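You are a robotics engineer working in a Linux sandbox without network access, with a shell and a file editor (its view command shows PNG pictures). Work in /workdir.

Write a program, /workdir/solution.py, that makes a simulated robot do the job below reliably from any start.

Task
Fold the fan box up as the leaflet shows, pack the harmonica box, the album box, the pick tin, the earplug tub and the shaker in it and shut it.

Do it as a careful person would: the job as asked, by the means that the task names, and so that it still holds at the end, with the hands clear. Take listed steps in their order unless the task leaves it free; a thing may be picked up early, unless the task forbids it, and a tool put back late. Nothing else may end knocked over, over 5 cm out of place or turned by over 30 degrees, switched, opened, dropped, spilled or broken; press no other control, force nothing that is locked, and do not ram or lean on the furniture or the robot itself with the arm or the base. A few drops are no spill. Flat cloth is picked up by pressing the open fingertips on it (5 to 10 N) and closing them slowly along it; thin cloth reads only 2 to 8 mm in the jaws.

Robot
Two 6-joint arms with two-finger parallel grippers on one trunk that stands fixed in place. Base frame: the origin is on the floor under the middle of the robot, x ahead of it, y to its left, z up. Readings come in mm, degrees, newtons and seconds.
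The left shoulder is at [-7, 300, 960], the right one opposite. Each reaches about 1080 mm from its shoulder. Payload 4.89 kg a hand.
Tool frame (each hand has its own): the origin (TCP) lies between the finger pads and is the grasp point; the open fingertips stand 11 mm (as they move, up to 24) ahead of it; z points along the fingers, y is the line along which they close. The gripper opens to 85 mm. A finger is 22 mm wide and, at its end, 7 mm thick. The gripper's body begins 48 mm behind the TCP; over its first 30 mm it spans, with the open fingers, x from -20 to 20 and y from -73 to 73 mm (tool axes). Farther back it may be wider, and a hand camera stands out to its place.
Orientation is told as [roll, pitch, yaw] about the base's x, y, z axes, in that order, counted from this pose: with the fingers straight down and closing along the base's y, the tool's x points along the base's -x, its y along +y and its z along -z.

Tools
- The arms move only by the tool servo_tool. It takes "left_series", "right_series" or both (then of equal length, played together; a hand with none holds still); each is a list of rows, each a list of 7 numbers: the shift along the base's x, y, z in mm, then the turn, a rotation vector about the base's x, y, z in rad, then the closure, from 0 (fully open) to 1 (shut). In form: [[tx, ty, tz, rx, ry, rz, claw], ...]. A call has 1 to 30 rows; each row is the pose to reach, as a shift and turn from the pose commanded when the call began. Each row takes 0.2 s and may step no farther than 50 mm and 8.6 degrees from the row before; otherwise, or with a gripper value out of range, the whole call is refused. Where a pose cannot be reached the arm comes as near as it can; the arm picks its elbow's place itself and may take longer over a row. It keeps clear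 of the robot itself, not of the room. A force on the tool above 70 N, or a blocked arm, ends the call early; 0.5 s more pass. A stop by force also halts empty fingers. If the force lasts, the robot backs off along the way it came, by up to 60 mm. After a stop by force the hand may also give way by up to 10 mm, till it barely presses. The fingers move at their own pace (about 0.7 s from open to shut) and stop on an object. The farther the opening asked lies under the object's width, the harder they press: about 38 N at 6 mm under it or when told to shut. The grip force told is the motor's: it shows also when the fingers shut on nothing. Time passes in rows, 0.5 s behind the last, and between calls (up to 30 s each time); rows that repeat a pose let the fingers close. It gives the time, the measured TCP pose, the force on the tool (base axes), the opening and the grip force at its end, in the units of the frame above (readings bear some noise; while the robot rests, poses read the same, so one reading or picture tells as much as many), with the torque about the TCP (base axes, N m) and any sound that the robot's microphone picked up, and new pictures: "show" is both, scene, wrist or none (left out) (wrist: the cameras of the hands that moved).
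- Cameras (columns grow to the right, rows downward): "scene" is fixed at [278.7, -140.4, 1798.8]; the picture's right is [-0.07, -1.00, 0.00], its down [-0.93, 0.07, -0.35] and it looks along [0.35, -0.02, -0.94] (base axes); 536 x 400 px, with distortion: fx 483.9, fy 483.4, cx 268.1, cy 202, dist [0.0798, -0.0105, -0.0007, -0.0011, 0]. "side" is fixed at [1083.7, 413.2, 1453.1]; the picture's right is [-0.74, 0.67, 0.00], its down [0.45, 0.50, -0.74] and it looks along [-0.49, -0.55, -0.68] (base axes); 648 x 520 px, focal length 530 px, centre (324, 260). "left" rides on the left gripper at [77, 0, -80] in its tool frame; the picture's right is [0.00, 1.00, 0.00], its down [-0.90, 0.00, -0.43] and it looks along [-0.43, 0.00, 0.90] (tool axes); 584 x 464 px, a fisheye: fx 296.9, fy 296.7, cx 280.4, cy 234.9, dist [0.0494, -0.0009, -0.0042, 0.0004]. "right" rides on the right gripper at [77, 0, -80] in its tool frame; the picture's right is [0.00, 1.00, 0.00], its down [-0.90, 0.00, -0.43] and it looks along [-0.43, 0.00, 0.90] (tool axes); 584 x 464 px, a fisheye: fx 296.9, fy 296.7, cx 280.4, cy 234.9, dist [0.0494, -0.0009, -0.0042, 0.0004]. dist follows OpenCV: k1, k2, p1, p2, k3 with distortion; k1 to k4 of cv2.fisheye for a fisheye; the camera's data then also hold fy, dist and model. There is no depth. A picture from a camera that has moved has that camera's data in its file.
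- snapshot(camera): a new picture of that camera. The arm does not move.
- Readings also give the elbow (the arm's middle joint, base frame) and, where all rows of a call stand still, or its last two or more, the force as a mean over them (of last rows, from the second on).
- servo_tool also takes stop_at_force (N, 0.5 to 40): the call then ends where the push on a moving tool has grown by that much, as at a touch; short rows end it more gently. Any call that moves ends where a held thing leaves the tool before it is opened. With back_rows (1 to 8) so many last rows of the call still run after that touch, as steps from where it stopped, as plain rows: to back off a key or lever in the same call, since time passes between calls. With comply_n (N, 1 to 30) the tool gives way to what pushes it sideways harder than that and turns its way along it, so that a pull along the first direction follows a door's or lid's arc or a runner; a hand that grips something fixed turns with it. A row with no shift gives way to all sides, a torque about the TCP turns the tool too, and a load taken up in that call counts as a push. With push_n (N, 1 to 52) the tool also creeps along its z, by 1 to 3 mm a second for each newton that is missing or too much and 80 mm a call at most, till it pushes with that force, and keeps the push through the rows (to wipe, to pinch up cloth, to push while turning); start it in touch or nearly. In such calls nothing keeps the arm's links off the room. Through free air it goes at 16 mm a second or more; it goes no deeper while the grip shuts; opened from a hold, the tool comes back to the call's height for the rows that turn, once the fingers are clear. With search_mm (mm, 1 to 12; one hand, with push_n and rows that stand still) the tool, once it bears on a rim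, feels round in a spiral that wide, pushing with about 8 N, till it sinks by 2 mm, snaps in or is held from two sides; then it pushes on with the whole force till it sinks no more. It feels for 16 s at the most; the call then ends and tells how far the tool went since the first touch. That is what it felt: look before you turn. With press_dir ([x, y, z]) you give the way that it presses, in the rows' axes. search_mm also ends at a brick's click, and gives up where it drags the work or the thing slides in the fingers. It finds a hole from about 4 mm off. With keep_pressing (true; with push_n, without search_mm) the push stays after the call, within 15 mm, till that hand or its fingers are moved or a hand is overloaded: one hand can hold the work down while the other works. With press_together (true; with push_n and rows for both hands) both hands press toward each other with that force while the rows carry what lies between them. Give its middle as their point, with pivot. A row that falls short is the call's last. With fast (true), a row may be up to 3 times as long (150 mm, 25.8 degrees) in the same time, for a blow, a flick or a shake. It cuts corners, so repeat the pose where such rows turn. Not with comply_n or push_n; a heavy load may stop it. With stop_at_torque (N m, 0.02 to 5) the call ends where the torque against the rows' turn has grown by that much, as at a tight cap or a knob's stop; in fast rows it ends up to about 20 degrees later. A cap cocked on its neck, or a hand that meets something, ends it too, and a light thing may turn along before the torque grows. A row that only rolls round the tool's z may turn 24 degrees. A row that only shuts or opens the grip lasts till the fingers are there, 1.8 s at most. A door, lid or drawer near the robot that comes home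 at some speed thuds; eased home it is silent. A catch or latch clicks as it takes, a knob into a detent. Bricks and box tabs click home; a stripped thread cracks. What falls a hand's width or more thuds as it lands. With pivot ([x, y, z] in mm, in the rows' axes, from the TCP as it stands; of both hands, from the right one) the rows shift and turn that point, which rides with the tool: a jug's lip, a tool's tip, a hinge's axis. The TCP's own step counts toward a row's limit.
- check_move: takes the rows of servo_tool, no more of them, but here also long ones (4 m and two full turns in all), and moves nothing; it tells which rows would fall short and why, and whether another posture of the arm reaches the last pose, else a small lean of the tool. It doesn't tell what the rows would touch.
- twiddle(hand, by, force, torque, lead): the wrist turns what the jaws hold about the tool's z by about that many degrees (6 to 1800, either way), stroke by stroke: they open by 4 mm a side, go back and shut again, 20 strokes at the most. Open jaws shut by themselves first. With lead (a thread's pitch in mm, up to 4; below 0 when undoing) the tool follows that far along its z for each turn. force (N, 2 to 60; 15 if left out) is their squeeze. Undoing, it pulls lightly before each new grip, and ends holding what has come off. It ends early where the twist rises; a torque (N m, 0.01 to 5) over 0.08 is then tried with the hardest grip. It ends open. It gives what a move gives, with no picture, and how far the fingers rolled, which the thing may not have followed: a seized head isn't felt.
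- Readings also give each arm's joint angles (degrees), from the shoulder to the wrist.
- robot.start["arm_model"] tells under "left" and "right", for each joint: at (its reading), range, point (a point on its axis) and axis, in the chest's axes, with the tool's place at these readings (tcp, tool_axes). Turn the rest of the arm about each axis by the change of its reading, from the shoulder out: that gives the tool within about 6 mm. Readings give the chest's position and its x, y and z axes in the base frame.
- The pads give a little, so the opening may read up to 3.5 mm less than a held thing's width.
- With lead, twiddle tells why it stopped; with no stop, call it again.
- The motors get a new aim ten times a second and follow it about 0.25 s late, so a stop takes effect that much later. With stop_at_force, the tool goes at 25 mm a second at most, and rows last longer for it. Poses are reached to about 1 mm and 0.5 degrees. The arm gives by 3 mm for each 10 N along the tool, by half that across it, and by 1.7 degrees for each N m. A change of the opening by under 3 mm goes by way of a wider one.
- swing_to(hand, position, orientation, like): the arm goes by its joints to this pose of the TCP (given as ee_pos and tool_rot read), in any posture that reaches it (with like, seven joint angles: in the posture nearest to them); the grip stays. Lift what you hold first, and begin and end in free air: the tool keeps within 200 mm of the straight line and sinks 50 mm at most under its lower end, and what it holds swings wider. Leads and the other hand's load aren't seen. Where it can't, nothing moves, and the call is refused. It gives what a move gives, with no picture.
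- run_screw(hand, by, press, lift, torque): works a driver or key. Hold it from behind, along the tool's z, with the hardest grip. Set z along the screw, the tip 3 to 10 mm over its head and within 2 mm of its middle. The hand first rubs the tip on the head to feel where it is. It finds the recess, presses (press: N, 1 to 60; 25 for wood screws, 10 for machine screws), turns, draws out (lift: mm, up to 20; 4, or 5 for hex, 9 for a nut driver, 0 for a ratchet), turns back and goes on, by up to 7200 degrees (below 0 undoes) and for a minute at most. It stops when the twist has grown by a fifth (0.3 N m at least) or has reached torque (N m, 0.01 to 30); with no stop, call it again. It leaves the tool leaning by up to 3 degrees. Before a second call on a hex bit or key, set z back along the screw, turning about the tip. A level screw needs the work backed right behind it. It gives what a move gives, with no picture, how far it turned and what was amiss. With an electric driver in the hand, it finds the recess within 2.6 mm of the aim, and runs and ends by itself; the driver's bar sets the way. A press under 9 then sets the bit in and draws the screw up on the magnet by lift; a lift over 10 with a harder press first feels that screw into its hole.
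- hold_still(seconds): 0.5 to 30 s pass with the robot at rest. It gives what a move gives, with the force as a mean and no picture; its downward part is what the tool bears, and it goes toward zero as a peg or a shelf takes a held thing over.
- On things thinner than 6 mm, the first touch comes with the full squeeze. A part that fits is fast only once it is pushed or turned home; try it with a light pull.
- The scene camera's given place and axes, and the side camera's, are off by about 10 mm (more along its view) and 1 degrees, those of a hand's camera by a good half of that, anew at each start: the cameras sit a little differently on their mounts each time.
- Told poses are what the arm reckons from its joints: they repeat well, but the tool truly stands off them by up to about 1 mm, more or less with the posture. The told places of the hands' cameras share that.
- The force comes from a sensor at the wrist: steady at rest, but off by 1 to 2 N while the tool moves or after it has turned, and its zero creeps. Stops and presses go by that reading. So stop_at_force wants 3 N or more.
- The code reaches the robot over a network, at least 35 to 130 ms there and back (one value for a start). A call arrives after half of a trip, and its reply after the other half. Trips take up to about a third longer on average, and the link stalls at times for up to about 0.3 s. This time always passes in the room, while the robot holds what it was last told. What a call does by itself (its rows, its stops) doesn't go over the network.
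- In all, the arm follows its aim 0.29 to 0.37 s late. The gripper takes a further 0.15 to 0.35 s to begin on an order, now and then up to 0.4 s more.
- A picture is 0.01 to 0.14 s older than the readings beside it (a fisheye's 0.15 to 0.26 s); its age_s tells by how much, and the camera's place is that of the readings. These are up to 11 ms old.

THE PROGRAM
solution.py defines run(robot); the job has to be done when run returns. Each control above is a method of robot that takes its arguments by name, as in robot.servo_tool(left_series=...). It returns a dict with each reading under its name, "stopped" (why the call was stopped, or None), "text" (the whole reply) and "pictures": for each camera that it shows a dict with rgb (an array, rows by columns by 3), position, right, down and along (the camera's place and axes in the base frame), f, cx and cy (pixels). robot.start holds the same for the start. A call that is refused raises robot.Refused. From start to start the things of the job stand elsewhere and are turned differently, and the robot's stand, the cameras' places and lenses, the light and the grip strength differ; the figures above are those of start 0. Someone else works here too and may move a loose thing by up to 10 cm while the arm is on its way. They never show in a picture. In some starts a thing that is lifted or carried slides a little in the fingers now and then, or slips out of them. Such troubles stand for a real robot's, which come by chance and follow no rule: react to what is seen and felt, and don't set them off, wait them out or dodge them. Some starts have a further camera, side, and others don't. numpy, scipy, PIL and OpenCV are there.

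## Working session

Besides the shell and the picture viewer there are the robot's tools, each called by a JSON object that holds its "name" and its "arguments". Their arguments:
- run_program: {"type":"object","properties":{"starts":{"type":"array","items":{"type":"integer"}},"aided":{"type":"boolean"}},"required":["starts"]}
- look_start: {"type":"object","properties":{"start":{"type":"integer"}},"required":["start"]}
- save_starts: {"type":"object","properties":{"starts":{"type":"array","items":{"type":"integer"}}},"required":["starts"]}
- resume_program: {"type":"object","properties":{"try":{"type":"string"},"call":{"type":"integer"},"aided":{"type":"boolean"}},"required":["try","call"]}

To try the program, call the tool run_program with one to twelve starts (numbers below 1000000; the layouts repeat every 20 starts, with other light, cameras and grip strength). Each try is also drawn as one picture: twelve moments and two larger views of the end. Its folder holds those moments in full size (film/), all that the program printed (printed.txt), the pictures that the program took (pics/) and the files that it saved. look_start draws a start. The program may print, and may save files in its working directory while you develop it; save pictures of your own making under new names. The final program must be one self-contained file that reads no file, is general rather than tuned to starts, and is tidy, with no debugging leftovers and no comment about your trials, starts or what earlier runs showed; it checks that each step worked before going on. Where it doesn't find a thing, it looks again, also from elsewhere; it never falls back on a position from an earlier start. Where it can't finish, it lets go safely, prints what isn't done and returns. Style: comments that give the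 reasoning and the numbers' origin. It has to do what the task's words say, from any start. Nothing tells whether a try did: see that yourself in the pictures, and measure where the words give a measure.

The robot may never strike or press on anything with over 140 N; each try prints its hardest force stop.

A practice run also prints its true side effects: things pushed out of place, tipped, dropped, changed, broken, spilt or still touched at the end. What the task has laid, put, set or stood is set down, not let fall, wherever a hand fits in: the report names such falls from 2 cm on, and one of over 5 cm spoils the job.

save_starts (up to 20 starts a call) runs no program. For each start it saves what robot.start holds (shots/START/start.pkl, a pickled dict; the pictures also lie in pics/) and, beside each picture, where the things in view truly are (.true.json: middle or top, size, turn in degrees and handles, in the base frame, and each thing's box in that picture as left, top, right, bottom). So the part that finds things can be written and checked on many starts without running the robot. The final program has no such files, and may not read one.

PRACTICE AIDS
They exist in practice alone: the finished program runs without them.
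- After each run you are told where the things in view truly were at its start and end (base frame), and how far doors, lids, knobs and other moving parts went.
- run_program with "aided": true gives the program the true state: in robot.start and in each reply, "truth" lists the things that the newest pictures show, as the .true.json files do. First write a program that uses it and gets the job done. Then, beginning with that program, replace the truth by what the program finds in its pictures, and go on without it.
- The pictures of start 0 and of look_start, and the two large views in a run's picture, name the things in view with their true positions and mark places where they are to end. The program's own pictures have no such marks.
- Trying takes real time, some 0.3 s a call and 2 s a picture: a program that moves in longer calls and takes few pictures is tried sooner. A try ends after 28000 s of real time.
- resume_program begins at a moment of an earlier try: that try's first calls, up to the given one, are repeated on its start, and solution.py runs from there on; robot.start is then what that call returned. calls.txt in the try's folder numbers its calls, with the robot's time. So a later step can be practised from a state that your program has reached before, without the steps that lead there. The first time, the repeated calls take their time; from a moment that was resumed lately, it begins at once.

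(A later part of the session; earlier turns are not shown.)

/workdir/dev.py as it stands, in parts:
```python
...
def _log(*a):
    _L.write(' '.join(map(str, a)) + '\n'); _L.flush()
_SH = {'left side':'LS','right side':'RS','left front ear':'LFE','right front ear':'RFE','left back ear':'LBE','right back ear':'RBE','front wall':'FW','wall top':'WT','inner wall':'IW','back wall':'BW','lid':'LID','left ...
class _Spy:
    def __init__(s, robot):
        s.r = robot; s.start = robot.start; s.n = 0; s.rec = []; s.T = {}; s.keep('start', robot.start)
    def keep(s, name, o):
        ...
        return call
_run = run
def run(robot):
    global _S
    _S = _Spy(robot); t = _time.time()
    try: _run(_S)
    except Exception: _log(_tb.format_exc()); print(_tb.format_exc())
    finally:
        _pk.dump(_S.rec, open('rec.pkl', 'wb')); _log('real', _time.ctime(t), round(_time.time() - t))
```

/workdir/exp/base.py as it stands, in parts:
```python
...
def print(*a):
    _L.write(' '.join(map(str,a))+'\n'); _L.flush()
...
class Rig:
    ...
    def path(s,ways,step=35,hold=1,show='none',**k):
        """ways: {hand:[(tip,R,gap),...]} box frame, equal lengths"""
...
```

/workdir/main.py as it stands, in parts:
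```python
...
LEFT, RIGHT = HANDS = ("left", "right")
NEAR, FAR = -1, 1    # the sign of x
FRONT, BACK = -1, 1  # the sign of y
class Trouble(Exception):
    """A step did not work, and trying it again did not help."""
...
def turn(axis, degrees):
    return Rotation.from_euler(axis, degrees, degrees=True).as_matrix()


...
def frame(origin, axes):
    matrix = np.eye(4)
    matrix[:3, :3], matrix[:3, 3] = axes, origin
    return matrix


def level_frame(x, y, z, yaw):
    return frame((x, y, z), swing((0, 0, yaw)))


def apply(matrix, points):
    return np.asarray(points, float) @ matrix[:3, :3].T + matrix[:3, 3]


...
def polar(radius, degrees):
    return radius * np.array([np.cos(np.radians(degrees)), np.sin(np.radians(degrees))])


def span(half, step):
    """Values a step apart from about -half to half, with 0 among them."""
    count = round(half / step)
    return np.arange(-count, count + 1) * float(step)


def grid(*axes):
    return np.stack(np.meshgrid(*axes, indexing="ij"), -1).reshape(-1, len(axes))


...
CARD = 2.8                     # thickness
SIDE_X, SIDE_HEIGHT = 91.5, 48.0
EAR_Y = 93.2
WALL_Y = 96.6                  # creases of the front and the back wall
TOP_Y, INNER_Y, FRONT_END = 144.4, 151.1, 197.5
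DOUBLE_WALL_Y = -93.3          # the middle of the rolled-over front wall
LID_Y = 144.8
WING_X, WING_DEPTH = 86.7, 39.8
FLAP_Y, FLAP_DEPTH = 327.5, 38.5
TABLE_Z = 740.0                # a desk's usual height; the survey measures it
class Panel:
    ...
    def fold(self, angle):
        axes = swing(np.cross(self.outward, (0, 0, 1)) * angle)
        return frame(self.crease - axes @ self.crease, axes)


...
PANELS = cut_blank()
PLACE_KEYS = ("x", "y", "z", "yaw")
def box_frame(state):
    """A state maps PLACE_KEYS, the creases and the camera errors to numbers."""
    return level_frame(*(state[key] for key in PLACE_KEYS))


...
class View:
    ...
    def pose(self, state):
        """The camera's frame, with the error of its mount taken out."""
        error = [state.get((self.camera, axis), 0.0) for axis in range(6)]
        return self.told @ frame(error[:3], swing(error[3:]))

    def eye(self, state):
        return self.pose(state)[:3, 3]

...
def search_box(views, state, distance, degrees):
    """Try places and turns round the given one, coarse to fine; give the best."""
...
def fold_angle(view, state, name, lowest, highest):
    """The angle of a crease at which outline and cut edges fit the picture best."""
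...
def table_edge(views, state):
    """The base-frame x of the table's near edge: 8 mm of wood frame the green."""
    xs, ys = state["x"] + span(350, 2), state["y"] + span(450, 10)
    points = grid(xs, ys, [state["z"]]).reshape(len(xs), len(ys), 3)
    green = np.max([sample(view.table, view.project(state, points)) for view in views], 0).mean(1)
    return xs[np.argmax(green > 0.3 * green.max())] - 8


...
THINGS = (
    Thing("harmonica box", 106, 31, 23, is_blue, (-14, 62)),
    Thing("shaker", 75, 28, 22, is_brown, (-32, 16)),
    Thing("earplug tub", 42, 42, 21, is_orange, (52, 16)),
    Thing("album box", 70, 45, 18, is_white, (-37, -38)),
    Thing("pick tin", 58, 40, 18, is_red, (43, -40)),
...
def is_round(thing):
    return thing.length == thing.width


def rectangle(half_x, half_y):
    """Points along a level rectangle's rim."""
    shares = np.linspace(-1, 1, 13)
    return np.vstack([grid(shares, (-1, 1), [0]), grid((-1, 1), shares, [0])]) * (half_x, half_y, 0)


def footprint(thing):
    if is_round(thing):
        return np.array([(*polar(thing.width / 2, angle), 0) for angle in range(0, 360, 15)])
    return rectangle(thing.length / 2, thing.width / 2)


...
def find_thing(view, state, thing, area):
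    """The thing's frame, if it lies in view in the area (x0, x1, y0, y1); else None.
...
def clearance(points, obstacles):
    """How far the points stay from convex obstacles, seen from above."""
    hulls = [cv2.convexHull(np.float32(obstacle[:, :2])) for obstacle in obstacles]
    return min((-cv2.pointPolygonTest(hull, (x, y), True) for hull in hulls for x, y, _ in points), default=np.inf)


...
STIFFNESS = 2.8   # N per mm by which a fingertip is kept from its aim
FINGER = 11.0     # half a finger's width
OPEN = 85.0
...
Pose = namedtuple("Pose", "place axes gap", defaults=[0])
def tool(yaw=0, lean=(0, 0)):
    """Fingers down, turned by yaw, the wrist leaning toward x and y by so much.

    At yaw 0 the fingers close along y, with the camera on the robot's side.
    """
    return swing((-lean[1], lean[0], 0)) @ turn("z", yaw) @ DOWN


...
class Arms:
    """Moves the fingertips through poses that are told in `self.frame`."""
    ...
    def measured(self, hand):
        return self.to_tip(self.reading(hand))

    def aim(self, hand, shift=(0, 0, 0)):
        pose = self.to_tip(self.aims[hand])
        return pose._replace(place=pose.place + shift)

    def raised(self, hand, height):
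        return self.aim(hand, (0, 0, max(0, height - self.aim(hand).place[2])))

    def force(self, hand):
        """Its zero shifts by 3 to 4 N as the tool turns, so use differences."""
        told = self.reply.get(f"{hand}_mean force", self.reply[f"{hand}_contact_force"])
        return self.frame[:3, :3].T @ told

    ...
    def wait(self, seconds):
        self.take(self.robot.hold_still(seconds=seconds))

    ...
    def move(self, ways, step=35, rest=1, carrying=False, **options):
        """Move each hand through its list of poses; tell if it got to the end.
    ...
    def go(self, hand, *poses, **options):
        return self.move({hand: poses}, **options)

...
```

```bash
cd /workdir && cat > src/5_bench.py <<'E'
# ------------------------------------------------------- looking at the bench

TRIES = 3
CLEAR = 75.0  # a fingertip this high passes over the 51 mm walls

# A hand camera sits about 6 mm and 0.7 degrees off its told place.
MOUNT_SPREADS = {(hand, axis): 6.0 if axis < 3 else 0.7 for hand in HANDS for axis in range(6)}
# A hand that holds the card down leans to its own side, to leave the other room.
HOLDING = {LEFT: tool(lean=(0, 35)), RIGHT: tool(lean=(0, -35))}


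class Bench:
    """The arms, and what their cameras have found out about box and things."""

    def __init__(self, robot):
        self.arms = Arms(robot)
        self.edge = None  # base-frame x of the table's near edge
        self.spots = {}   # each thing's frame where it was last seen
        # Until the blank is found, its frame is the middle of the arms' reach.
        self.adopt({"x": 650.0, "y": 0.0, "z": TABLE_Z, "yaw": 0.0})

    def adopt(self, state):
        self.state = state
        self.arms.frame = box_frame(state)

    def from_base(self, x, y, height, axes, gap=0):
        """The box-frame pose of a place over the table told in the base frame."""
        inverse = np.linalg.inv(self.arms.frame)
        return Pose(apply(inverse, (x, y, self.state["z"] + height)), inverse[:3, :3] @ axes, gap)

    def find_blank(self):
        """Find the flat blank roughly, from where the hands are or from higher up."""
        arms, start = self.arms, self.state
        for x in (None, 480, 720):
            if x:
                arms.move({LEFT: [self.from_base(x, 150, 330, tool())],
                           RIGHT: [self.from_base(x, -200, 330, tool())]}, rest=2)
            views = [arms.view(hand) for hand in HANDS]
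            fit = fit_outline(views, search_box(views, start, 260, 55),
                              {"x": 20, "y": 20, "yaw": 5, **MOUNT_SPREADS}, (16, 12, 6, 3))
            if fit.count > 120 and fit.share > 0.75:
                self.adopt({key: fit.state[key] for key in PLACE_KEYS})
                return
        raise Trouble("the flat fan box is not to be seen")

    def survey(self):
        """Measure the blank, the table and both cameras' mounts together.

        Views with the hand turned and tilted tell the mount's error from the
        blank's place. They only agree if nobody moved the blank meanwhile.
        """
        stations = (((10, 110, 190, tool()), (0, -330, 200, tool())),
                    ((0, 260, 130, tool(-90)), (0, -150, 130, tool(90))),
                    ((0, 170, 110, HOLDING[LEFT]), (30, -70, 120, tool())),
                    ((-10, 70, 120, tool()), (0, -100, 100, HOLDING[RIGHT])))
        for _ in range(TRIES):
            self.find_blank()
            views = []
            for station in stations:
                self.arms.move({hand: [self.from_base(self.state["x"] + x, self.state["y"] + y, height, axes)]
                                for hand, (x, y, height, axes) in zip(HANDS, station)}, rest=2)
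                views += [self.arms.view(hand) for hand in HANDS]
            fit = fit_outline(views, self.state, {"x": 20, "y": 20, "z": 15, "yaw": 5, **MOUNT_SPREADS},
                              (24, 12, 6, 3, 3))
            if fit.count > 700 and fit.share > 0.85:
                self.adopt(fit.state)
                self.edge = table_edge(views, self.state)
                self.note_things(views[1], THINGS)
                return
        raise Trouble("the views of the flat box do not agree")

    def track(self, view):
        """Measure the box's place anew in this view; tell if that worked.

        A fit near the known place competes with one after a wider search, since
        someone may have moved the box by 10 cm.
        """
        spreads = {"x": 8, "y": 8, "yaw": 3, **{name: 5 for name in PANELS if self.state.get(name)}}
        fit = fit_outline([view], self.state, spreads)
        rival = fit_outline([view], search_box([view], self.state, 130, 30), spreads)
        if rival.count * rival.share > 1.15 * fit.count * fit.share:
            fit = rival
        if fit.count < 35 or fit.share < 0.6:
            return False
        self.adopt({**self.state, **{key: fit.state[key] for key in PLACE_KEYS}})
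        return True

    def look(self, hand, *poses):
        """Go through the poses, measure the box from there and give the view."""
        for _ in range(TRIES):
            if poses:
                self.arms.go(hand, *poses, rest=2)
            view = self.arms.view(hand)
            if self.track(view):
                return view
            poses = [self.arms.aim(hand, (-15, 0, 60))]
        raise Trouble("the fan box is out of sight or out of shape")

    def angle(self, view, name, lowest=0, highest=120):
        self.state[name] = fold_angle(view, self.state, name, lowest, highest)
        return self.state[name]

    def note_things(self, view, things):
        """Note where those of the things lie that the view shows, and list them."""
        y = view.eye(self.state)[1]
        area = self.edge - 10, self.edge + 510, y - 420, y + 420
        found = {thing: find_thing(view, self.state, thing, area) for thing in things}
        found = {thing: spot for thing, spot in found.items() if spot is not None}
        self.spots.update(found)
        return list(found)

    def seek(self, things):
        """Look over the table with the right hand till all these things are seen."""
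        missing = list(things)
        middle = np.mean([spot[1, 3] for thing, spot in self.spots.items() if thing in things]
                         or self.state["y"] - 350)
        # 200 mm up the camera takes in the table's depth, and the hand stays
        # in front of the leaflet, which stands from 320 mm behind the edge.
        for x, y, yaw in ((140, middle, 0), (210, middle + 60, 0), (90, middle, -45),
                          (150, self.state["y"] - 100, 0), (150, self.state["y"] - 400, 0)):
            self.arms.go(RIGHT, self.arms.raised(RIGHT, 90),
                         self.from_base(self.edge + x, y, 200, tool(yaw)), rest=2)
            seen = self.note_things(self.arms.view(RIGHT), missing)
            missing = [thing for thing in missing if thing not in seen]
            if not missing:
                return
        raise Trouble(f"the {missing[0].name} is not to be seen")

    def things_end(self):
        """The base-frame y up to which the things lie on the table."""
        return max(apply(spot, footprint(thing))[:, 1].max() for thing, spot in self.spots.items())


E
cat > src/6_fold.py <<'E'
# ------------------------------------------------------------------- folding
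# A crease springs back to about 0.58 of the angle it was bent to, less 8
# degrees. So whatever has to stay upright is bent over to 160 degrees or more.

REACH = 895.0               # of an upright tool, from the arm's first axis,
FIRST_AXIS = (60.0, 420.0)  # which stands here for the left arm


def hold_down(bench, hand, x, y, force=36, axes=None):
    """Pin the card to the table with shut fingers."""
    arms = bench.arms
    axes = HOLDING[hand] if axes is None else axes
    start = arms.raised(hand, 14)
    arms.go(hand, start, Pose((x, y, start.place[2]), axes), Pose((x, y, 14), axes), step=25)
    free = arms.force(hand)[2]
    # The leaning tips touch at a height of 4.5 and give by 1 mm for 2.2 N.
    arms.go(hand, Pose((x, y, 4.5 - force / 2.2), axes), step=5, rest=2)
    if arms.force(hand)[2] - free < 0.4 * force:
        raise Trouble("the holding hand does not feel the card")


class Hinge:
    """Poses of a shut, upright finger whose side face works on a panel.

    The side is flat; the finger's back is rounded and rides up on card.
    """

    def __init__(self, name, length, y=0):
        self.name, self.length = name, length
        self.outward = PANELS[name].outward
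        self.origin = PANELS[name].crease * (1, 1, 0) + (0, y, 0)
        self.axes = tool(-90 * self.outward[1])

    def at(self, out, height):
        return Pose(self.origin + self.outward * (out + FINGER) + (0, 0, height), self.axes)

    def arc(self, radius, angles, above=CARD / 2):
        return [self.at(*polar(radius, angle) + (0, above)) for angle in angles]


def lift_edge(bench, hand, hinge, force=24):
    """Break a flat panel's crease, so that its edge stands off the table.

    No finger gets under flat card. Pressed against the cut edge, though, it
    takes the edge up by friction; the other hand pins the blank against that.
    """
    arms, holder = bench.arms, LEFT if hand == RIGHT else RIGHT
    pinned, outside = arms.aim(holder), hinge.length + 6
    # The edge is only 2.8 mm high, so the table's height is felt on the card.
    arms.go(hand, hinge.at(-16, 60), hinge.at(-16, 9), rest=0)
    arms.go(hand, hinge.at(-16, -0.5), step=4, rest=2)
    hinge.origin[2] = arms.measured(hand).place[2] - 2.5
    for _ in range(TRIES):
        arms.go(hand, arms.raised(hand, 12), hinge.at(outside, 12), hinge.at(outside, 0.7), step=15, rest=2)
        free = arms.force(hand)
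        radius = hinge.length - force / STIFFNESS
        # The holder leans into the push, or the blank would creep away with it.
        arms.move({hand: [hinge.at(radius, 0.7)], holder: [arms.aim(holder, hinge.outward * force / 8)]},
                  step=4, rest=2)
        radius -= np.clip((force - (arms.force(hand) - free) @ hinge.outward) / STIFFNESS, -3, 4)
        arms.go(hand, *hinge.arc(radius, np.linspace(0, 49, 8), 0.9), step=5)
        still_on_edge = np.linalg.norm(arms.force(hand) - free) > 5
        height = 0.75 * radius + 7
        arms.move({hand: [hinge.at(0.9 * hinge.length, height), hinge.at(outside + 3, height),
                          hinge.at(outside + 3, 3)], holder: [pinned]}, step=10)
        if still_on_edge:
            return
        force += 3
    raise Trouble("the card's edge does not come up")


def fold_up(bench, hinge, bend, seconds, viewpoint, least):
    """Sweep a panel up with the left hand, on along `bend`, and hold it there.

    It is done when the panel, seen from the viewpoint, stays at `least` degrees.
    """
    arms, scale = bench.arms, hinge.length / 48
    rise = [hinge.at(hinge.length + 9, 3), hinge.at(42 * scale, 3),
            hinge.at(31 * scale, 16 * scale), hinge.at(15 * scale, 28 * scale)]
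    for _ in range(TRIES):
        if bench.state.get(hinge.name, 0) < 10:
            lift_edge(bench, LEFT, hinge)
        else:
            arms.go(LEFT, hinge.at(hinge.length + 9, CLEAR))
        arms.go(LEFT, *rise, *bend, step=9)
        if seconds:
            arms.wait(seconds)
        arms.go(LEFT, *bend[::-1], hinge.at(20, 42), hinge.at(22, CLEAR), step=15, rest=0)
        bench.state[hinge.name] = least + 10
        if bench.angle(bench.look(LEFT, viewpoint), hinge.name) >= least:
            return
    raise Trouble("a panel does not stay up")


def fold_side(bench, x):
    viewpoint = Pose((45 + 70 * x, 70, 120), tool())
    hold_down(bench, RIGHT, -10 * x, -10)
    bench.look(LEFT, viewpoint)
    hinge = Hinge(("side", x), SIDE_HEIGHT, 10)
    # From 135 degrees on the ears drag on the blank; they give way and are left
    # bent back by 35. The last pose lies 8 mm inside the side, to press it on.
    bend = [hinge.at(*place) for place in ((0, 34), (-15, 33), (-26, 26), (-35.5, 12))]
    bench.state.update({("ear", x, y): -35 for y in (FRONT, BACK)})
    fold_up(bench, hinge, bend, 8, viewpoint, 80)


def slide_box(bench, hand, handle, viewpoint, x, y):
    """Pinch a standing wall and slide the box to (x, y), square to the table."""
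    arms = bench.arms
    wide = handle._replace(gap=40)
    above = wide._replace(place=np.add(handle.place, (0, 0, 60)))
    for _ in range(TRIES + 1):
        bench.look(hand, viewpoint)
        state = bench.state
        if np.hypot(state["x"] - x, state["y"] - y) < 10 and abs(state["yaw"]) < 4:
            return
        arms.go(hand, above, wide, rest=0)
        if arms.grip(hand, 0) > 1:
            # Straight away from the things first, and only then the turn.
            for change in ({"y": max(y, state["y"])}, {"x": x, "y": y, "yaw": 0.0}):
                bench.adopt({**bench.state, **change})
                if not arms.go(hand, handle, step=12, carrying=True):
                    short = arms.frame[:3, :3] @ (arms.measured(hand).place - handle.place)
                    bench.adopt({**bench.state, "x": bench.state["x"] + short[0], "y": bench.state["y"] + short[1]})
                    break
        arms.grip(hand, wide.gap)
        arms.go(hand, arms.raised(hand, CLEAR), rest=0)
    raise Trouble("the box does not follow the hand")


def fold_sides(bench):
    """Leaflet, step 2. The first side then serves as a handle.

    By it the blank goes where there is room to work: 50 mm clear of the things,
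    away from the leaflet, and with its far edge in the left arm's reach.
    """
    arms, state = bench.arms, bench.state
    fold_side(bench, NEAR)
    bench.seek(THINGS)
    x = bench.edge + np.clip(710 - bench.edge, 95, 110)
    in_reach = FIRST_AXIS[1] - np.sqrt(max(REACH ** 2 - (x + 160 - FIRST_AXIS[0]) ** 2, 0))
    y = max(bench.things_end() + 250, in_reach, state["y"])
    slide_box(bench, LEFT, Pose((-SIDE_X - 0.5, 20, 18), tool(-90)), Pose((-10, 60, 120), tool(-45)), x, y)
    arms.move({LEFT: [Pose((60, 80, 120), tool())], RIGHT: [Pose((0, -100, 100), HOLDING[RIGHT])]})
    fold_side(bench, FAR)


def fold_ear(bench, hand, x, y):
    """Sweep an ear inward, then press it against its side between the fingers."""
    def pad(inward, beyond, gap, height=26):
        """The inner pad stands so far inside the side and beyond the ear's crease."""
        return Pose((x * (SIDE_X + 1 - inward + gap / 2), y * (EAR_Y + beyond), height), tool(-90 * y), gap)

    arms = bench.arms
    arms.go(hand, pad(-48, 36, 0, CLEAR), pad(-48, 36, 0), step=30, rest=0)
    arms.go(hand, pad(0, 42, 0), pad(20, 30, 0), pad(20, 45, 0), *[pad(20, 45, 70)] * 3,
            pad(22, 25, 70), pad(25, 5, 70), pad(22, -15, 70), pad(18, -28, 70), step=11)
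    # A gap of 16 mm, 43 mm from the crease, bends it to 164 degrees.
    arms.go(hand, pad(16, -32, 50), pad(16, -32, 35), pad(16, -32, 24), pad(15, -32, 16), step=5, rest=4)
    arms.go(hand, pad(20, -30, 50), pad(30, -10, 70), pad(30, 10, 70, 30), pad(30, 10, 70, CLEAR), step=15, rest=0)


def fold_ears(bench):
    """Leaflet, step 3. Each hand folds the pair on its side while the other holds."""
    arms = bench.arms
    for hand, holder, y in ((LEFT, RIGHT, BACK), (RIGHT, LEFT, FRONT)):
        viewpoint = Pose((0, 70 * y, 105), tool(-90 * y))
        if y == FRONT:
            arms.move({RIGHT: [arms.raised(RIGHT, 20), Pose((0, -110, 90), HOLDING[RIGHT]), viewpoint],
                       LEFT: [arms.aim(LEFT), Pose((0, 100, 90), HOLDING[LEFT])]}, rest=2)
            bench.look(RIGHT)
        hold_down(bench, holder, 0, -45 * y, 32)
        bench.look(hand)
        waiting = (FAR, NEAR)
        for _ in range(TRIES):
            for x in waiting:
                fold_ear(bench, hand, x, y)
                bench.state.update({("ear", x, y): 92, ("side", x): 85})
            view = bench.look(hand, viewpoint)
            waiting = [x for x in waiting if bench.angle(view, ("ear", x, y), -50) < 75]
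            if not waiting:
                break
        else:
            raise Trouble("an ear does not stay in")


def roll_front_wall(bench):
    """Leaflet, steps 4 and 5, while the left hand still pins the floor."""
    def pad(y, height, lean=0, gap=0):
        return Pose((0, y - gap / 2, height), tool(lean=(0, -lean)), gap)

    arms = bench.arms
    # More than 16 N would buckle the three panels in a row.
    lift_edge(bench, RIGHT, Hinge("wall top", FRONT_END - TOP_Y), 16)
    # The finger leans in under the lifted edge and carries it over the ears.
    arms.go(RIGHT, pad(-210, 5, 35), pad(-196, 5, 35), pad(-188, 22, 35), pad(-175, 40, 35), pad(-158, 58, 35),
            pad(-135, 72, 30), pad(-115, 78, 20), pad(-103, 80, 15), pad(-90, 80, 10), pad(-78, 76, 5),
            pad(-68, 72), step=7, rest=2)
    # Then one finger backs the wall from outside, while the other turns the
    # inner wall down and draws it in.
    for y, height, gap in ((-68, 72, 50), (-60, 52, 50), (-60, 42, 42), (-66, 32, 33),
                           (-76, 26, 22), (-84, 24, 14), (-90, 24, 7), (DOUBLE_WALL_Y, 24, 0)):
        arms.go(RIGHT, pad(y, height, gap=gap), step=7, rest=2)
    if not 6.5 < arms.measured(RIGHT).gap < 13:  # three layers of card and their play
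        raise Trouble("the inner wall did not roll over")
    seat_tabs(bench)
    bench.state.update(dict.fromkeys(["front wall", "wall top", "inner wall", ("side", NEAR), ("side", FAR),
                                      ("ear", NEAR, FRONT), ("ear", FAR, FRONT)], 90))


def seat_tabs(bench):
    """Press the wall's top down with the left hand till both tabs click home.

    The right hand's pinch brings the tabs over their slots, but also clamps the
    inner wall; it slides down as the pinch is eased.
    """
    def pinch(x, gap):
        return Pose((x, DOUBLE_WALL_Y, 24), tool(), gap)

    def press(y, height):
        return Pose((-70, y, height), tool(-90, (-25, 0)))

    arms = bench.arms
    arms.go(RIGHT, pinch(0, 17), pinch(0, 17), pinch(60, 17), pinch(60, 11), step=15, rest=3)
    arms.go(LEFT, arms.raised(LEFT, 20), Pose((0, 30, 80), HOLDING[LEFT]), press(-30, 85), press(-92.5, 70),
            press(-92.5, 60))
    for height in (41, 38, 36, 35):  # 28 to 45 N on a top that ends 51 mm high
        arms.go(LEFT, press(-92, height), step=3, rest=2)
        arms.grip(RIGHT, 0)
        arms.grip(RIGHT, 14)
        if arms.clicks >= 2:
            break
    arms.grip(RIGHT, 30)
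    arms.move({LEFT: [press(-92, 70), press(0, 100), Pose((-40, 250, 130), tool())],
               RIGHT: [arms.aim(RIGHT), arms.raised(RIGHT, CLEAR)]})
    if arms.clicks < 2:
        raise Trouble("the tabs did not click into their slots")


def fold_wings_and_flap(bench):
    """Leaflet, step 6. The box first comes back, for the right hand to reach the lid."""
    arms = bench.arms
    bench.seek(THINGS)
    y = min(bench.state["y"], max(bench.things_end() + WALL_Y + 65, -30))
    slide_box(bench, RIGHT, Pose((0, DOUBLE_WALL_Y, 22), tool()), Pose((10, -110, 130), tool()), bench.state["x"], y)
    arms.move({LEFT: [Pose((-30, 330, 120), tool())],
               RIGHT: [arms.aim(RIGHT), Pose((0, 50, 100), HOLDING[RIGHT]), Pose((0, 200, 60), HOLDING[RIGHT])]})
    for x in (NEAR, FAR):
        viewpoint = Pose((50 + 80 * x, 320, 115), tool())
        hold_down(bench, RIGHT, -10 * x, 235)
        bench.look(LEFT, viewpoint)
        # Nothing latches the lid: the wings hold it by pressing on the sides.
        # So they are bent just past upright, which leaves them their spring.
        hinge = Hinge(("wing", x), WING_DEPTH, 248)
        fold_up(bench, hinge, hinge.arc(30, (90, 105)), 0, viewpoint, 38)
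    viewpoint = Pose((0, 310, 105), tool(-90))
    hold_down(bench, RIGHT, 0, 215)
    bench.look(LEFT, viewpoint)
    # The flap has to lean inward by itself to pass inside the front wall.
    hinge = Hinge("flap", FLAP_DEPTH)
    fold_up(bench, hinge, hinge.arc(28.5, (90, 110, 130, 150, 168)), 8, viewpoint, 92)


def raise_back_wall(bench):
    """Leaflet, step 7. A push on the lid would bend the wrong crease, so the
    left hand takes the near wing and turns lid and back wall as one piece."""
    def on_wing(angle, gap=0, out=0, back=0):
        turned = PANELS["back wall"].fold(angle)
        return Pose(apply(turned, (-WING_X - out, 262 + back, 15 + back)), turned[:3, :3] @ tool(-90, (0, 45)), gap)

    arms, holding = bench.arms, tool(lean=(0, -30))
    arms.move({RIGHT: [arms.raised(RIGHT, 20), Pose((0, 200, 70), holding), Pose((30, 25, 85), holding)],
               LEFT: [Pose((-40, 340, 110), tool(-90))]}, rest=2)
    bench.look(LEFT)
    hold_down(bench, RIGHT, 30, 25, 22, holding)
    for _ in range(TRIES):
        angle = bench.state.get("back wall", 0)
        arms.go(LEFT, on_wing(angle, 60, 14, 70), on_wing(angle, 60, 14), rest=0)
        arms.go(LEFT, on_wing(angle, 40, 12), on_wing(angle, 20, 6), on_wing(angle), step=3, rest=4)
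        if arms.measured(LEFT).gap > 1 and arms.go(LEFT, *map(on_wing, np.linspace(angle, 91, 14)), carrying=True):
            arms.wait(6)  # held for a while, a crease keeps some 8 degrees more
            # The lid's weight brings it back to about 37 degrees: it is led there.
            arms.go(LEFT, *map(on_wing, range(84, 40, -7)), carrying=True)
        arms.go(LEFT, arms.aim(LEFT, (-12, 0, 0))._replace(gap=50), rest=4)
        bench.state["back wall"] = 37
        away = arms.aim(LEFT, -70 * arms.aim(LEFT).axes[:, 2])
        view = bench.look(LEFT, away, Pose((-70, 230, 250), tool()))
        if bench.angle(view, "back wall", 0, 90) > 24:
            arms.move({RIGHT: [arms.raised(RIGHT, CLEAR), Pose((20, -10, 130), tool())],
                       LEFT: [Pose((-70, 400, 250), tool(-90))]})
            return
    raise Trouble("the back wall does not stay up")


E
cat > src/7_pack.py <<'E'
# ------------------------------------------------------------------- packing

GRIP_HEIGHT = 5.0
OVER_BOX = Pose((20, -10, 130), tool())


def spot_in_box(bench, thing):
    """A thing's x, y and yaw in the box frame; half a turn makes no difference."""
    spot = np.linalg.inv(bench.arms.frame) @ bench.spots[thing]
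    return spot[0, 3], spot[1, 3], (np.degrees(np.arctan2(spot[1, 0], spot[0, 0])) + 90) % 180 - 90


def outline_in_box(bench, thing):
    x, y, yaw = spot_in_box(bench, thing)
    return apply(level_frame(x, y, 0, yaw), footprint(thing))


def plan_grip(bench, thing):
    """The grip across a thing that best keeps the fingers off things and walls.

    It is taken at the middle and with 10 mm of play a side, where there is room.
    The camera is turned toward the robot or the box, where the air is free.
    """
    x, y, yaw = spot_in_box(bench, thing)
    walls = [rectangle(2, WALL_Y) + (sign * SIDE_X, 0, 0) for sign in (NEAR, FAR)]
    walls += [rectangle(28, 3) + (sign * 65, EAR_Y, 0) for sign in (NEAR, FAR)]
    walls += [rectangle(SIDE_X, 5) + (0, DOUBLE_WALL_Y, 0)]
    others = [outline_in_box(bench, other) for other in bench.spots if other != thing]
    yaws = range(-105, 65, 15) if is_round(thing) else [(yaw + 115) % 180 - 115]
    height = GRIP_HEIGHT + (CARD if abs(x) < SIDE_X and abs(y) < WALL_Y else 0)
    options = []
    for angle, along, play in grid(yaws, span(0.3 * (thing.length - thing.width), 6), (10, 6, 3)):
        place = level_frame(*(x, y) + polar(along, angle), height, angle)
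        half = thing.width / 2 + play
        fingers = np.vstack([rectangle(FINGER, 4) + (0, sign * (half + 4), 0) for sign in (-1, 1)])
        knuckles = rectangle(18, half + 20)  # the hand's size at the walls' height
        room = min(clearance(apply(place, fingers), others), clearance(apply(place, knuckles), walls))
        merit = min(room, 4) + 0.25 * play - 0.08 * abs(along) - 0.005 * abs(angle)
        options.append((merit, Pose(place[:3, 3], tool(angle), 2 * half)))
    return max(options, key=lambda option: option[0])[1]


def at_height(pose, height):
    return pose._replace(place=np.array([*pose.place[:2], height]))


def pick_up(bench, thing):
    """Grip a thing; tell if it is in the fingers. It may have been moved, so
    the hand only goes down where it has just seen it from right above."""
    arms = bench.arms
    for _ in range(2 * TRIES):
        hover = at_height(plan_grip(bench, thing), 90)
        arms.go(RIGHT, arms.raised(RIGHT, 90), hover, rest=2)
        if thing not in bench.note_things(arms.view(RIGHT), THINGS):
            bench.seek([thing])
        grip = plan_grip(bench, thing)
        if np.linalg.norm(grip.place[:2] - hover.place[:2]) < 15:
            break
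    arms.go(RIGHT, at_height(grip, 90), at_height(grip, 55), rest=0)
    if arms.go(RIGHT, grip, step=5, stop_at_force=5):
        # 8 mm under the thinnest side gives the full squeeze, however it lies.
        if thing.height - 4 < arms.grip(RIGHT, thing.height - 8) < thing.width + 5:
            return True
        arms.grip(RIGHT, grip.gap)
    arms.go(RIGHT, arms.raised(RIGHT, 90))
    return False


def set_down(arms, height):
    """Lower what the right hand holds till it rests, and let go of it."""
    arms.go(RIGHT, at_height(arms.aim(RIGHT), height), step=4, stop_at_force=4, carrying=True)
    arms.grip(RIGHT, arms.measured(RIGHT).gap + 8)
    arms.go(RIGHT, arms.raised(RIGHT, 90), step=20, rest=0)


def carry_in(bench, thing):
    """Carry the thing to its place: low over the table, rising only for the wall."""
    arms, gap = bench.arms, thing.height - 8
    start = arms.aim(RIGHT)
    gate = -WALL_Y - 20 - thing.length / 2
    over = Pose((*thing.place, 68), tool(), gap)
    way = [at_height(start, 68)]
    if start.place[1] < gate:
        way = [at_height(start, 40), *(Pose((thing.place[0], gate, height), tool(), gap) for height in (40, 68))]
    if arms.go(RIGHT, *way, over, step=25, rest=2, carrying=True) and arms.measured(RIGHT).gap > gap + 3:
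        bench.track(arms.view(RIGHT))
        if arms.go(RIGHT, over, at_height(over, 55), rest=0, carrying=True):
            set_down(arms, GRIP_HEIGHT + CARD - 0.5)


def is_packed(bench, thing):
    """It has to be at its place, or it takes the room of a neighbour or a wing."""
    x, y, yaw = spot_in_box(bench, thing)
    return abs(x - thing.place[0]) < 9 and abs(y - thing.place[1]) < 6 and (is_round(thing) or abs(yaw) < 10)


def pack(bench):
    """Put the things in one by one, and look into the box after each."""
    for _ in range(3 * len(THINGS)):
        seen = bench.note_things(bench.look(RIGHT, bench.arms.raised(RIGHT, 90), OVER_BOX), THINGS)
        waiting = [thing for thing in THINGS if not (thing in seen and is_packed(bench, thing))]
        if not waiting:
            return
        if pick_up(bench, waiting[0]):
            carry_in(bench, waiting[0])
    raise Trouble("not in place: " + ", ".join(thing.name for thing in waiting))


E
cat > src/8_shut.py <<'E'
# ------------------------------------------------------------------ shutting

FORK_TILT = 15.0


def lid_frame(wall, lid):
    return PANELS["back wall"].fold(wall) @ PANELS["lid"].fold(lid)


def fork(wall, lid, lean, out=122, along=140):
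    """The wide open left hand astride the lid's near edge.

    One fingertip lies on the lid's outside, `along` from its crease. The hand is
    tilted, so the other reaches 21 mm down the near wing, `out` from the middle.
    """
    turned = lid_frame(wall, lid)
    axes = turned[:3, :3] @ turn("y", FORK_TILT) @ turned[:3, :3].T @ tool(-90, (0, lean))
    on_lid = apply(turned, (polar(OPEN, FORK_TILT)[0] - out, LID_Y + along, 0))
    return Pose(on_lid - axes[:, 1] * OPEN / 2 + axes[:, 0] * FINGER, axes, OPEN)


def tucker(lid, out):
    """The right hand's sides against the far wing, `out` from the middle.

    The fingers are a little open: one bends the wing, the other meets its crease
    when it is 8 degrees past upright, and keeps it from being bent any further.
    """
    turned = lid_frame(90, lid)
    axes = turn("x", lid) @ tool(-8, (12, 0))
    return Pose(apply(turned, (out, LID_Y + 140, 14)) - axes[:, 0] * FINGER, axes, 14)


def swing_lid_over(bench):
    """Push the lid from behind till it leans over the box, which the right hand holds."""
    arms = bench.arms
    handle = Pose((0, DOUBLE_WALL_Y, 28), tool(), 30)
    below = max(bench.state["back wall"] - 22, 12)
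    entry = fork(below, 0, 45, along=215)
    arms.move({RIGHT: [at_height(handle, 90)], LEFT: [entry._replace(place=(-80, 400, 200))]}, rest=2)
    bench.look(RIGHT)
    arms.move({RIGHT: [at_height(handle, 70), handle], LEFT: [arms.aim(LEFT), entry]})
    if arms.grip(RIGHT, 0) < 6:
        raise Trouble("the front wall is not between the fingers")
    way = ((below, 0, 45, 160), (25, 0, 45, 160), (35, 0, 45, 160), (45, 2, 45, 160), (55, 3, 45, 160),
           (65, 6, 40, 155), (75, 8, 35, 150), (85, 10, 30, 145), (90, 15, 25, 140), (90, 22, 20, 140))
    arms.go(LEFT, *(fork(wall, lid, lean, along=along) for wall, lid, lean, along in way), step=15, rest=2)
    arms.grip(RIGHT, handle.gap)
    arms.go(RIGHT, at_height(handle, 70), rest=0)


def tuck_wings(bench):
    """Squeeze both wings in and lead the lid down till they are between the sides."""
    arms = bench.arms
    arms.go(RIGHT, tucker(22, 128)._replace(place=(140, -80, 120)), tucker(22, 128), rest=2)
    free = arms.force(RIGHT)[0] - arms.force(LEFT)[0]
    # Each hand aims 4 mm inside the wing's crease, which gives about 11 N.
    arms.move({LEFT: [fork(90, 22, 20, 78.5)], RIGHT: [tucker(22, 82)]}, step=5, rest=2)
    if arms.force(RIGHT)[0] - arms.force(LEFT)[0] - free < 8:
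        raise Trouble("the hands do not feel the wings")
    # The wings reach the sides' tops at 42 degrees, and are 13 mm deep at 62.
    for lids in ((32, 42, 48), (55, 62)):
        free = arms.force(LEFT)[2]
        arms.move({LEFT: [fork(90, lid, max(42 - lid, 0), 78.5) for lid in lids],
                   RIGHT: [tucker(lid, 82) for lid in lids]}, step=8, rest=2)
        if arms.force(LEFT)[2] - free > 12:
            raise Trouble("a wing has caught on a side")
    arms.move({LEFT: [fork(90, 62, 0, 110)], RIGHT: [tucker(62, 114)]}, step=5)
    arms.go(RIGHT, tucker(62, 130), Pose((100, -170, 100), tool(lean=(0, -45))),
            Pose((0, -170, 62), tool(lean=(0, -50))))


def press_lid(bench):
    """Press the lid home. Should the flap land on the front wall, push it in."""
    arms = bench.arms
    waiting, free = arms.aim(RIGHT), arms.force(LEFT)[2]
    arms.go(LEFT, fork(90, 72, 0, 110), fork(90, 80, 0, 110), step=10, rest=2)
    if arms.force(LEFT)[2] - free > 8:
        arms.go(LEFT, fork(90, 75, 0, 110))
        arms.go(RIGHT, waiting._replace(place=(0, -85, 62)), step=10)
        arms.go(LEFT, fork(90, 79, 0, 110), step=5)
        arms.go(RIGHT, waiting, rest=2)
        if arms.force(LEFT)[2] - free > 8:
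            raise Trouble("the flap does not go inside the front wall")
    arms.go(LEFT, fork(90, 86, 0, 110), fork(90, 92, 0, 110), step=5, stop_at_force=15)
    arms.wait(10)  # for the lid's crease to set
    arms.go(LEFT, arms.aim(LEFT, (-5, 0, 50)), step=15, rest=0)


def shut(bench):
    """Leaflet, step 8."""
    swing_lid_over(bench)
    tuck_wings(bench)
    press_lid(bench)
    bench.state.update(dict.fromkeys(["back wall", "lid", "flap", ("wing", NEAR), ("wing", FAR)], 90))
    bench.arms.move({LEFT: [Pose((-60, 220, 170), tool(-90), OPEN)], RIGHT: [Pose((0, -170, 110), tool())]})
    bench.arms.wait(3)
    if bench.angle(bench.look(RIGHT), "lid", 30, 96) < 86:
        raise Trouble("the lid does not stay shut")


E
cat > src/9_run.py <<'E'
# ------------------------------------------------------------------- the job

STEPS = (
    ("find the flat box", Bench.survey),
    ("fold the sides up", fold_sides),
    ("fold the ears in", fold_ears),
    ("fold the front wall up and roll it over", roll_front_wall),
    ("fold the wings and the flap up", fold_wings_and_flap),
    ("fold the back wall up", raise_back_wall),
    ("pack the five things", pack),
    ("shut the lid", shut),
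)


def let_go(arms):
    """Set down what is held, ease the fingers and lift both hands clear."""
    if arms.measured(RIGHT).gap > max(arms.aim(RIGHT).gap + 3, 14):
        set_down(arms, GRIP_HEIGHT)
    eased = {hand: arms.measured(hand) for hand in HANDS}
    eased = {hand: pose._replace(gap=min(pose.gap + 15, OPEN)) for hand, pose in eased.items()}
    arms.move({hand: [pose] for hand, pose in eased.items()}, rest=4)
    arms.move({hand: [arms.raised(hand, 150)] for hand in HANDS}, step=15)


def run(robot):
    bench = Bench(robot)
    for number, (_, step) in enumerate(STEPS):
        try:
            step(bench)
        except (Trouble, robot.Refused) as trouble:
            print(f"Stopped: {trouble}. Not done: {'; '.join(name for name, _ in STEPS[number:])}.")
            try:
                let_go(bench.arms)
            except (Trouble, robot.Refused) as further:
                print(f"The hands may not be clear: {further}.")
            return
    print("The fan box is folded, packed and shut.")
E
python3 - <<'E'
s=open('/workdir/dev.py').read()
s=s.replace("s.r = robot; s.start","s.r = robot; s.Refused = robot.Refused; s.start")
s=s.replace("_run = run\n",'''def _ang():
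    b = _S.cur.get('fan box')
    return ' '.join(f"{v}={_S.cur['fan box '+n]['now']:.0f}" for n, v in _SH.items() if 'fan box '+n in _S.cur and abs(_S.cur['fan box '+n]['now']) > 0.5) + (f" box{[int(x) for x in b['centre']]} {b['yaw']:.0f}" if b else '')
def _true_pose(T):
    M = {'left side':(-91.5,0),'right side':(91.5,0),'front wall':(0,-96.6),'back wall':(0,96.6)}
    if abs(T.get('fan box back wall', {'now':9})['now']) < 1:
        M['lid'] = (0,144.6)
        if abs(T.get('fan box lid', {'now':9})['now']) < 1: M.update({'lid flap':(0,327.6),'left lid wing':(-86.7,236.2),'right lid wing':(86.7,236.2)})
    A = []; B = []
    if 'fan box' in T: A = [(0,0)]; B = [T['fan box']['centre'][:2]]
    for n, m in M.items():
        if 'fan box '+n in T: A.append(m); B.append(T['fan box '+n]['pivot'][:2])
    if len(A) < 2: return np.full(4, np.nan)
    A = np.array(A)@[1,1j]; B = np.array(B)@[1,1j]
    a = np.angle(np.sum((B-B.mean())*np.conj(A-A.mean()))); o = B.mean()-A.mean()*np.exp(1j*a)
    return np.array([o.real, o.imag, 740, np.degrees(a)])
def _tname(n):
    if isinstance(n, str): return 'fan box ' + {'flap': 'lid flap'}.get(n, n)
    return 'fan box ' + ('left ' if n[1] < 0 else 'right ') + ('side' if n[0] == 'side' else 'lid wing' if n[0] == 'wing' else 'front ear' if n[2] < 0 else 'back ear')
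def _who():
    import sys
    f = sys._getframe(2)
    while f.f_code.co_name in ('go', 'grip', 'look'): f = f.f_back
    return f'{f.f_code.co_name}:{f.f_lineno}'
_VIEWS = []; _MARKS = {}; _OVERRIDE = True; _RESUME = None
_move = Arms.move
def _m(s, ways, *a, **k):
    try: return _move(s, ways, *a, **k)
    finally:
        t = []
        for h in HANDS:
            m = s.measured(h); e = np.linalg.norm(m.place - s.aim(h).place); F = s.force(h)
            if h in ways or np.linalg.norm(F) > 8: t.append(f"{h[0].upper()}{m.place} g{m.gap:.0f} F{F}" + (f' SHORT{e:.0f}' if e > 4 + np.linalg.norm(F) / 1.8 else ''))
        _log(f"{_S.n} t={s.reply['time_s']:.0f} {_who()}", *t, '|', _ang())
Arms.move = _m
_view = Arms.view
def _v(s, hand):
    v = _view(s, hand); v.n = _S.n; return v
Arms.view = _v
_fit = fit_outline; _FITS = []
def fit_outline(*a, **k):
    f = _fit(*a, **k); _FITS.append(f); return f
_track = Bench.track
def _t(s, view):
    _VIEWS.append(('track', view.n, dict(s.state)))
    ok = _track(s, view)
    _log('   TRACK', view.n, _who(), ok, [(f.count, round(f.share, 2)) for f in _FITS[-2:]], 'err', [s.state[k] for k in PLACE_KEYS] - _true_pose(_S.cur)); return ok
Bench.track = _t
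_angle = Bench.angle
def _a(s, view, name, *a):
    _VIEWS.append(('angle', view.n, dict(s.state), name, a))
    q = _angle(s, view, name, *a); t = _S.T.get(_tname(name), {}).get('now')
    bad = t is not None and abs(q - t) > 7
    _log('   ANGLE', view.n, name, q, 'true', t, 'WRONG' if bad else '')
    if bad and _OVERRIDE: q = s.state[name] = t
    return q
Bench.angle = _a
_note = Bench.note_things
def _n(s, view, things):
    _VIEWS.append(('things', view.n, dict(s.state), s.edge))
    seen = _note(s, view, things); out = []
    for th in things:
        t = _S.cur.get(th.name); F = s.spots.get(th)
        if th in seen: out.append(th.name[:3] + (f"{F[:2,3]-t['centre'][:2]}" if t else f"@{F[:2,3]}"))
        elif t: out.append(th.name[:3] + '-')
    _log('   THINGS', view.n, _who(), *out); return seen
Bench.note_things = _n
def _wrap(name, step):
    def f(b):
        if _RESUME and not _MARKS:
            b.edge, st, sp, b.arms.aims, b.arms.clicks = _pk.loads(_RESUME[1]); b.adopt(st); b.spots = {t: sp[t.name] for t in THINGS if t.name in sp}
        _MARKS[step.__name__] = (_S.n, _pk.dumps((b.edge, b.state, {t.name: v for t, v in b.spots.items()}, {h: tuple(p) for h, p in b.arms.aims.items()}, b.arms.clicks)))
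        b.arms.aims = {h: Pose(*p) for h, p in b.arms.aims.items()}
        _log('STEP', step.__name__, _S.n)
        try: step(b)
        except Exception as e: _log('TROUBLE', repr(e)); raise
    f.name = step.__name__
    return name, f
STEPS = [_wrap(*s) for s in STEPS]
_run = run
''')
s=s.replace("    global _S\n","    global _S, STEPS\n    if _RESUME: STEPS = STEPS[[f.name for _, f in STEPS].index(_RESUME[0]):]\n")
s=s.replace("_pk.dump(_S.rec, open('rec.pkl', 'wb'));","_pk.dump(_S.rec, open('rec.pkl', 'wb')); _pk.dump((_VIEWS, _MARKS), open('views.pkl', 'wb'));")
open('/workdir/dev.py','w').write(s)
E
./build dev.py && python3 - <<'E'
import sys; sys.path.insert(0,'/workdir')
from main import *
np.set_printoptions(precision=2,suppress=True)
print(fork(90,22,20).place, fork(90,22,20).axes[:,1], tucker(22,82).place, tucker(22,82).axes)
for n,l in (('flap',38.5),('wall top',53),(('side',-1),48)): h=Hinge(n,l); print(h.at(0,0))
E
wc -l main.py
```

```text
[-83.06  45.33 171.94] [0.97 0.24 0.1 ] [ 92.65  31.9  172.01] [[-0.97  0.14 -0.21]
 [ 0.05  0.93  0.37]
 [ 0.24  0.34 -0.91]]
Pose(place=array([  0. , 338.5,   0. ]), axes=array([[-0.,  1.,  0.],
       [ 1.,  0.,  0.],
       [ 0.,  0., -1.]]), gap=0)
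Pose(place=array([   0. , -155.4,    0. ]), axes=array([[-0., -1.,  0.],
       [-1.,  0.,  0.],
       [ 0.,  0., -1.]]), gap=0)
Pose(place=array([-102.5,    0. ,    0. ]), axes=array([[-1.,  0.,  0.],
       [ 0.,  1.,  0.],
       [ 0.,  0., -1.]]), gap=0)
1349 main.py
```

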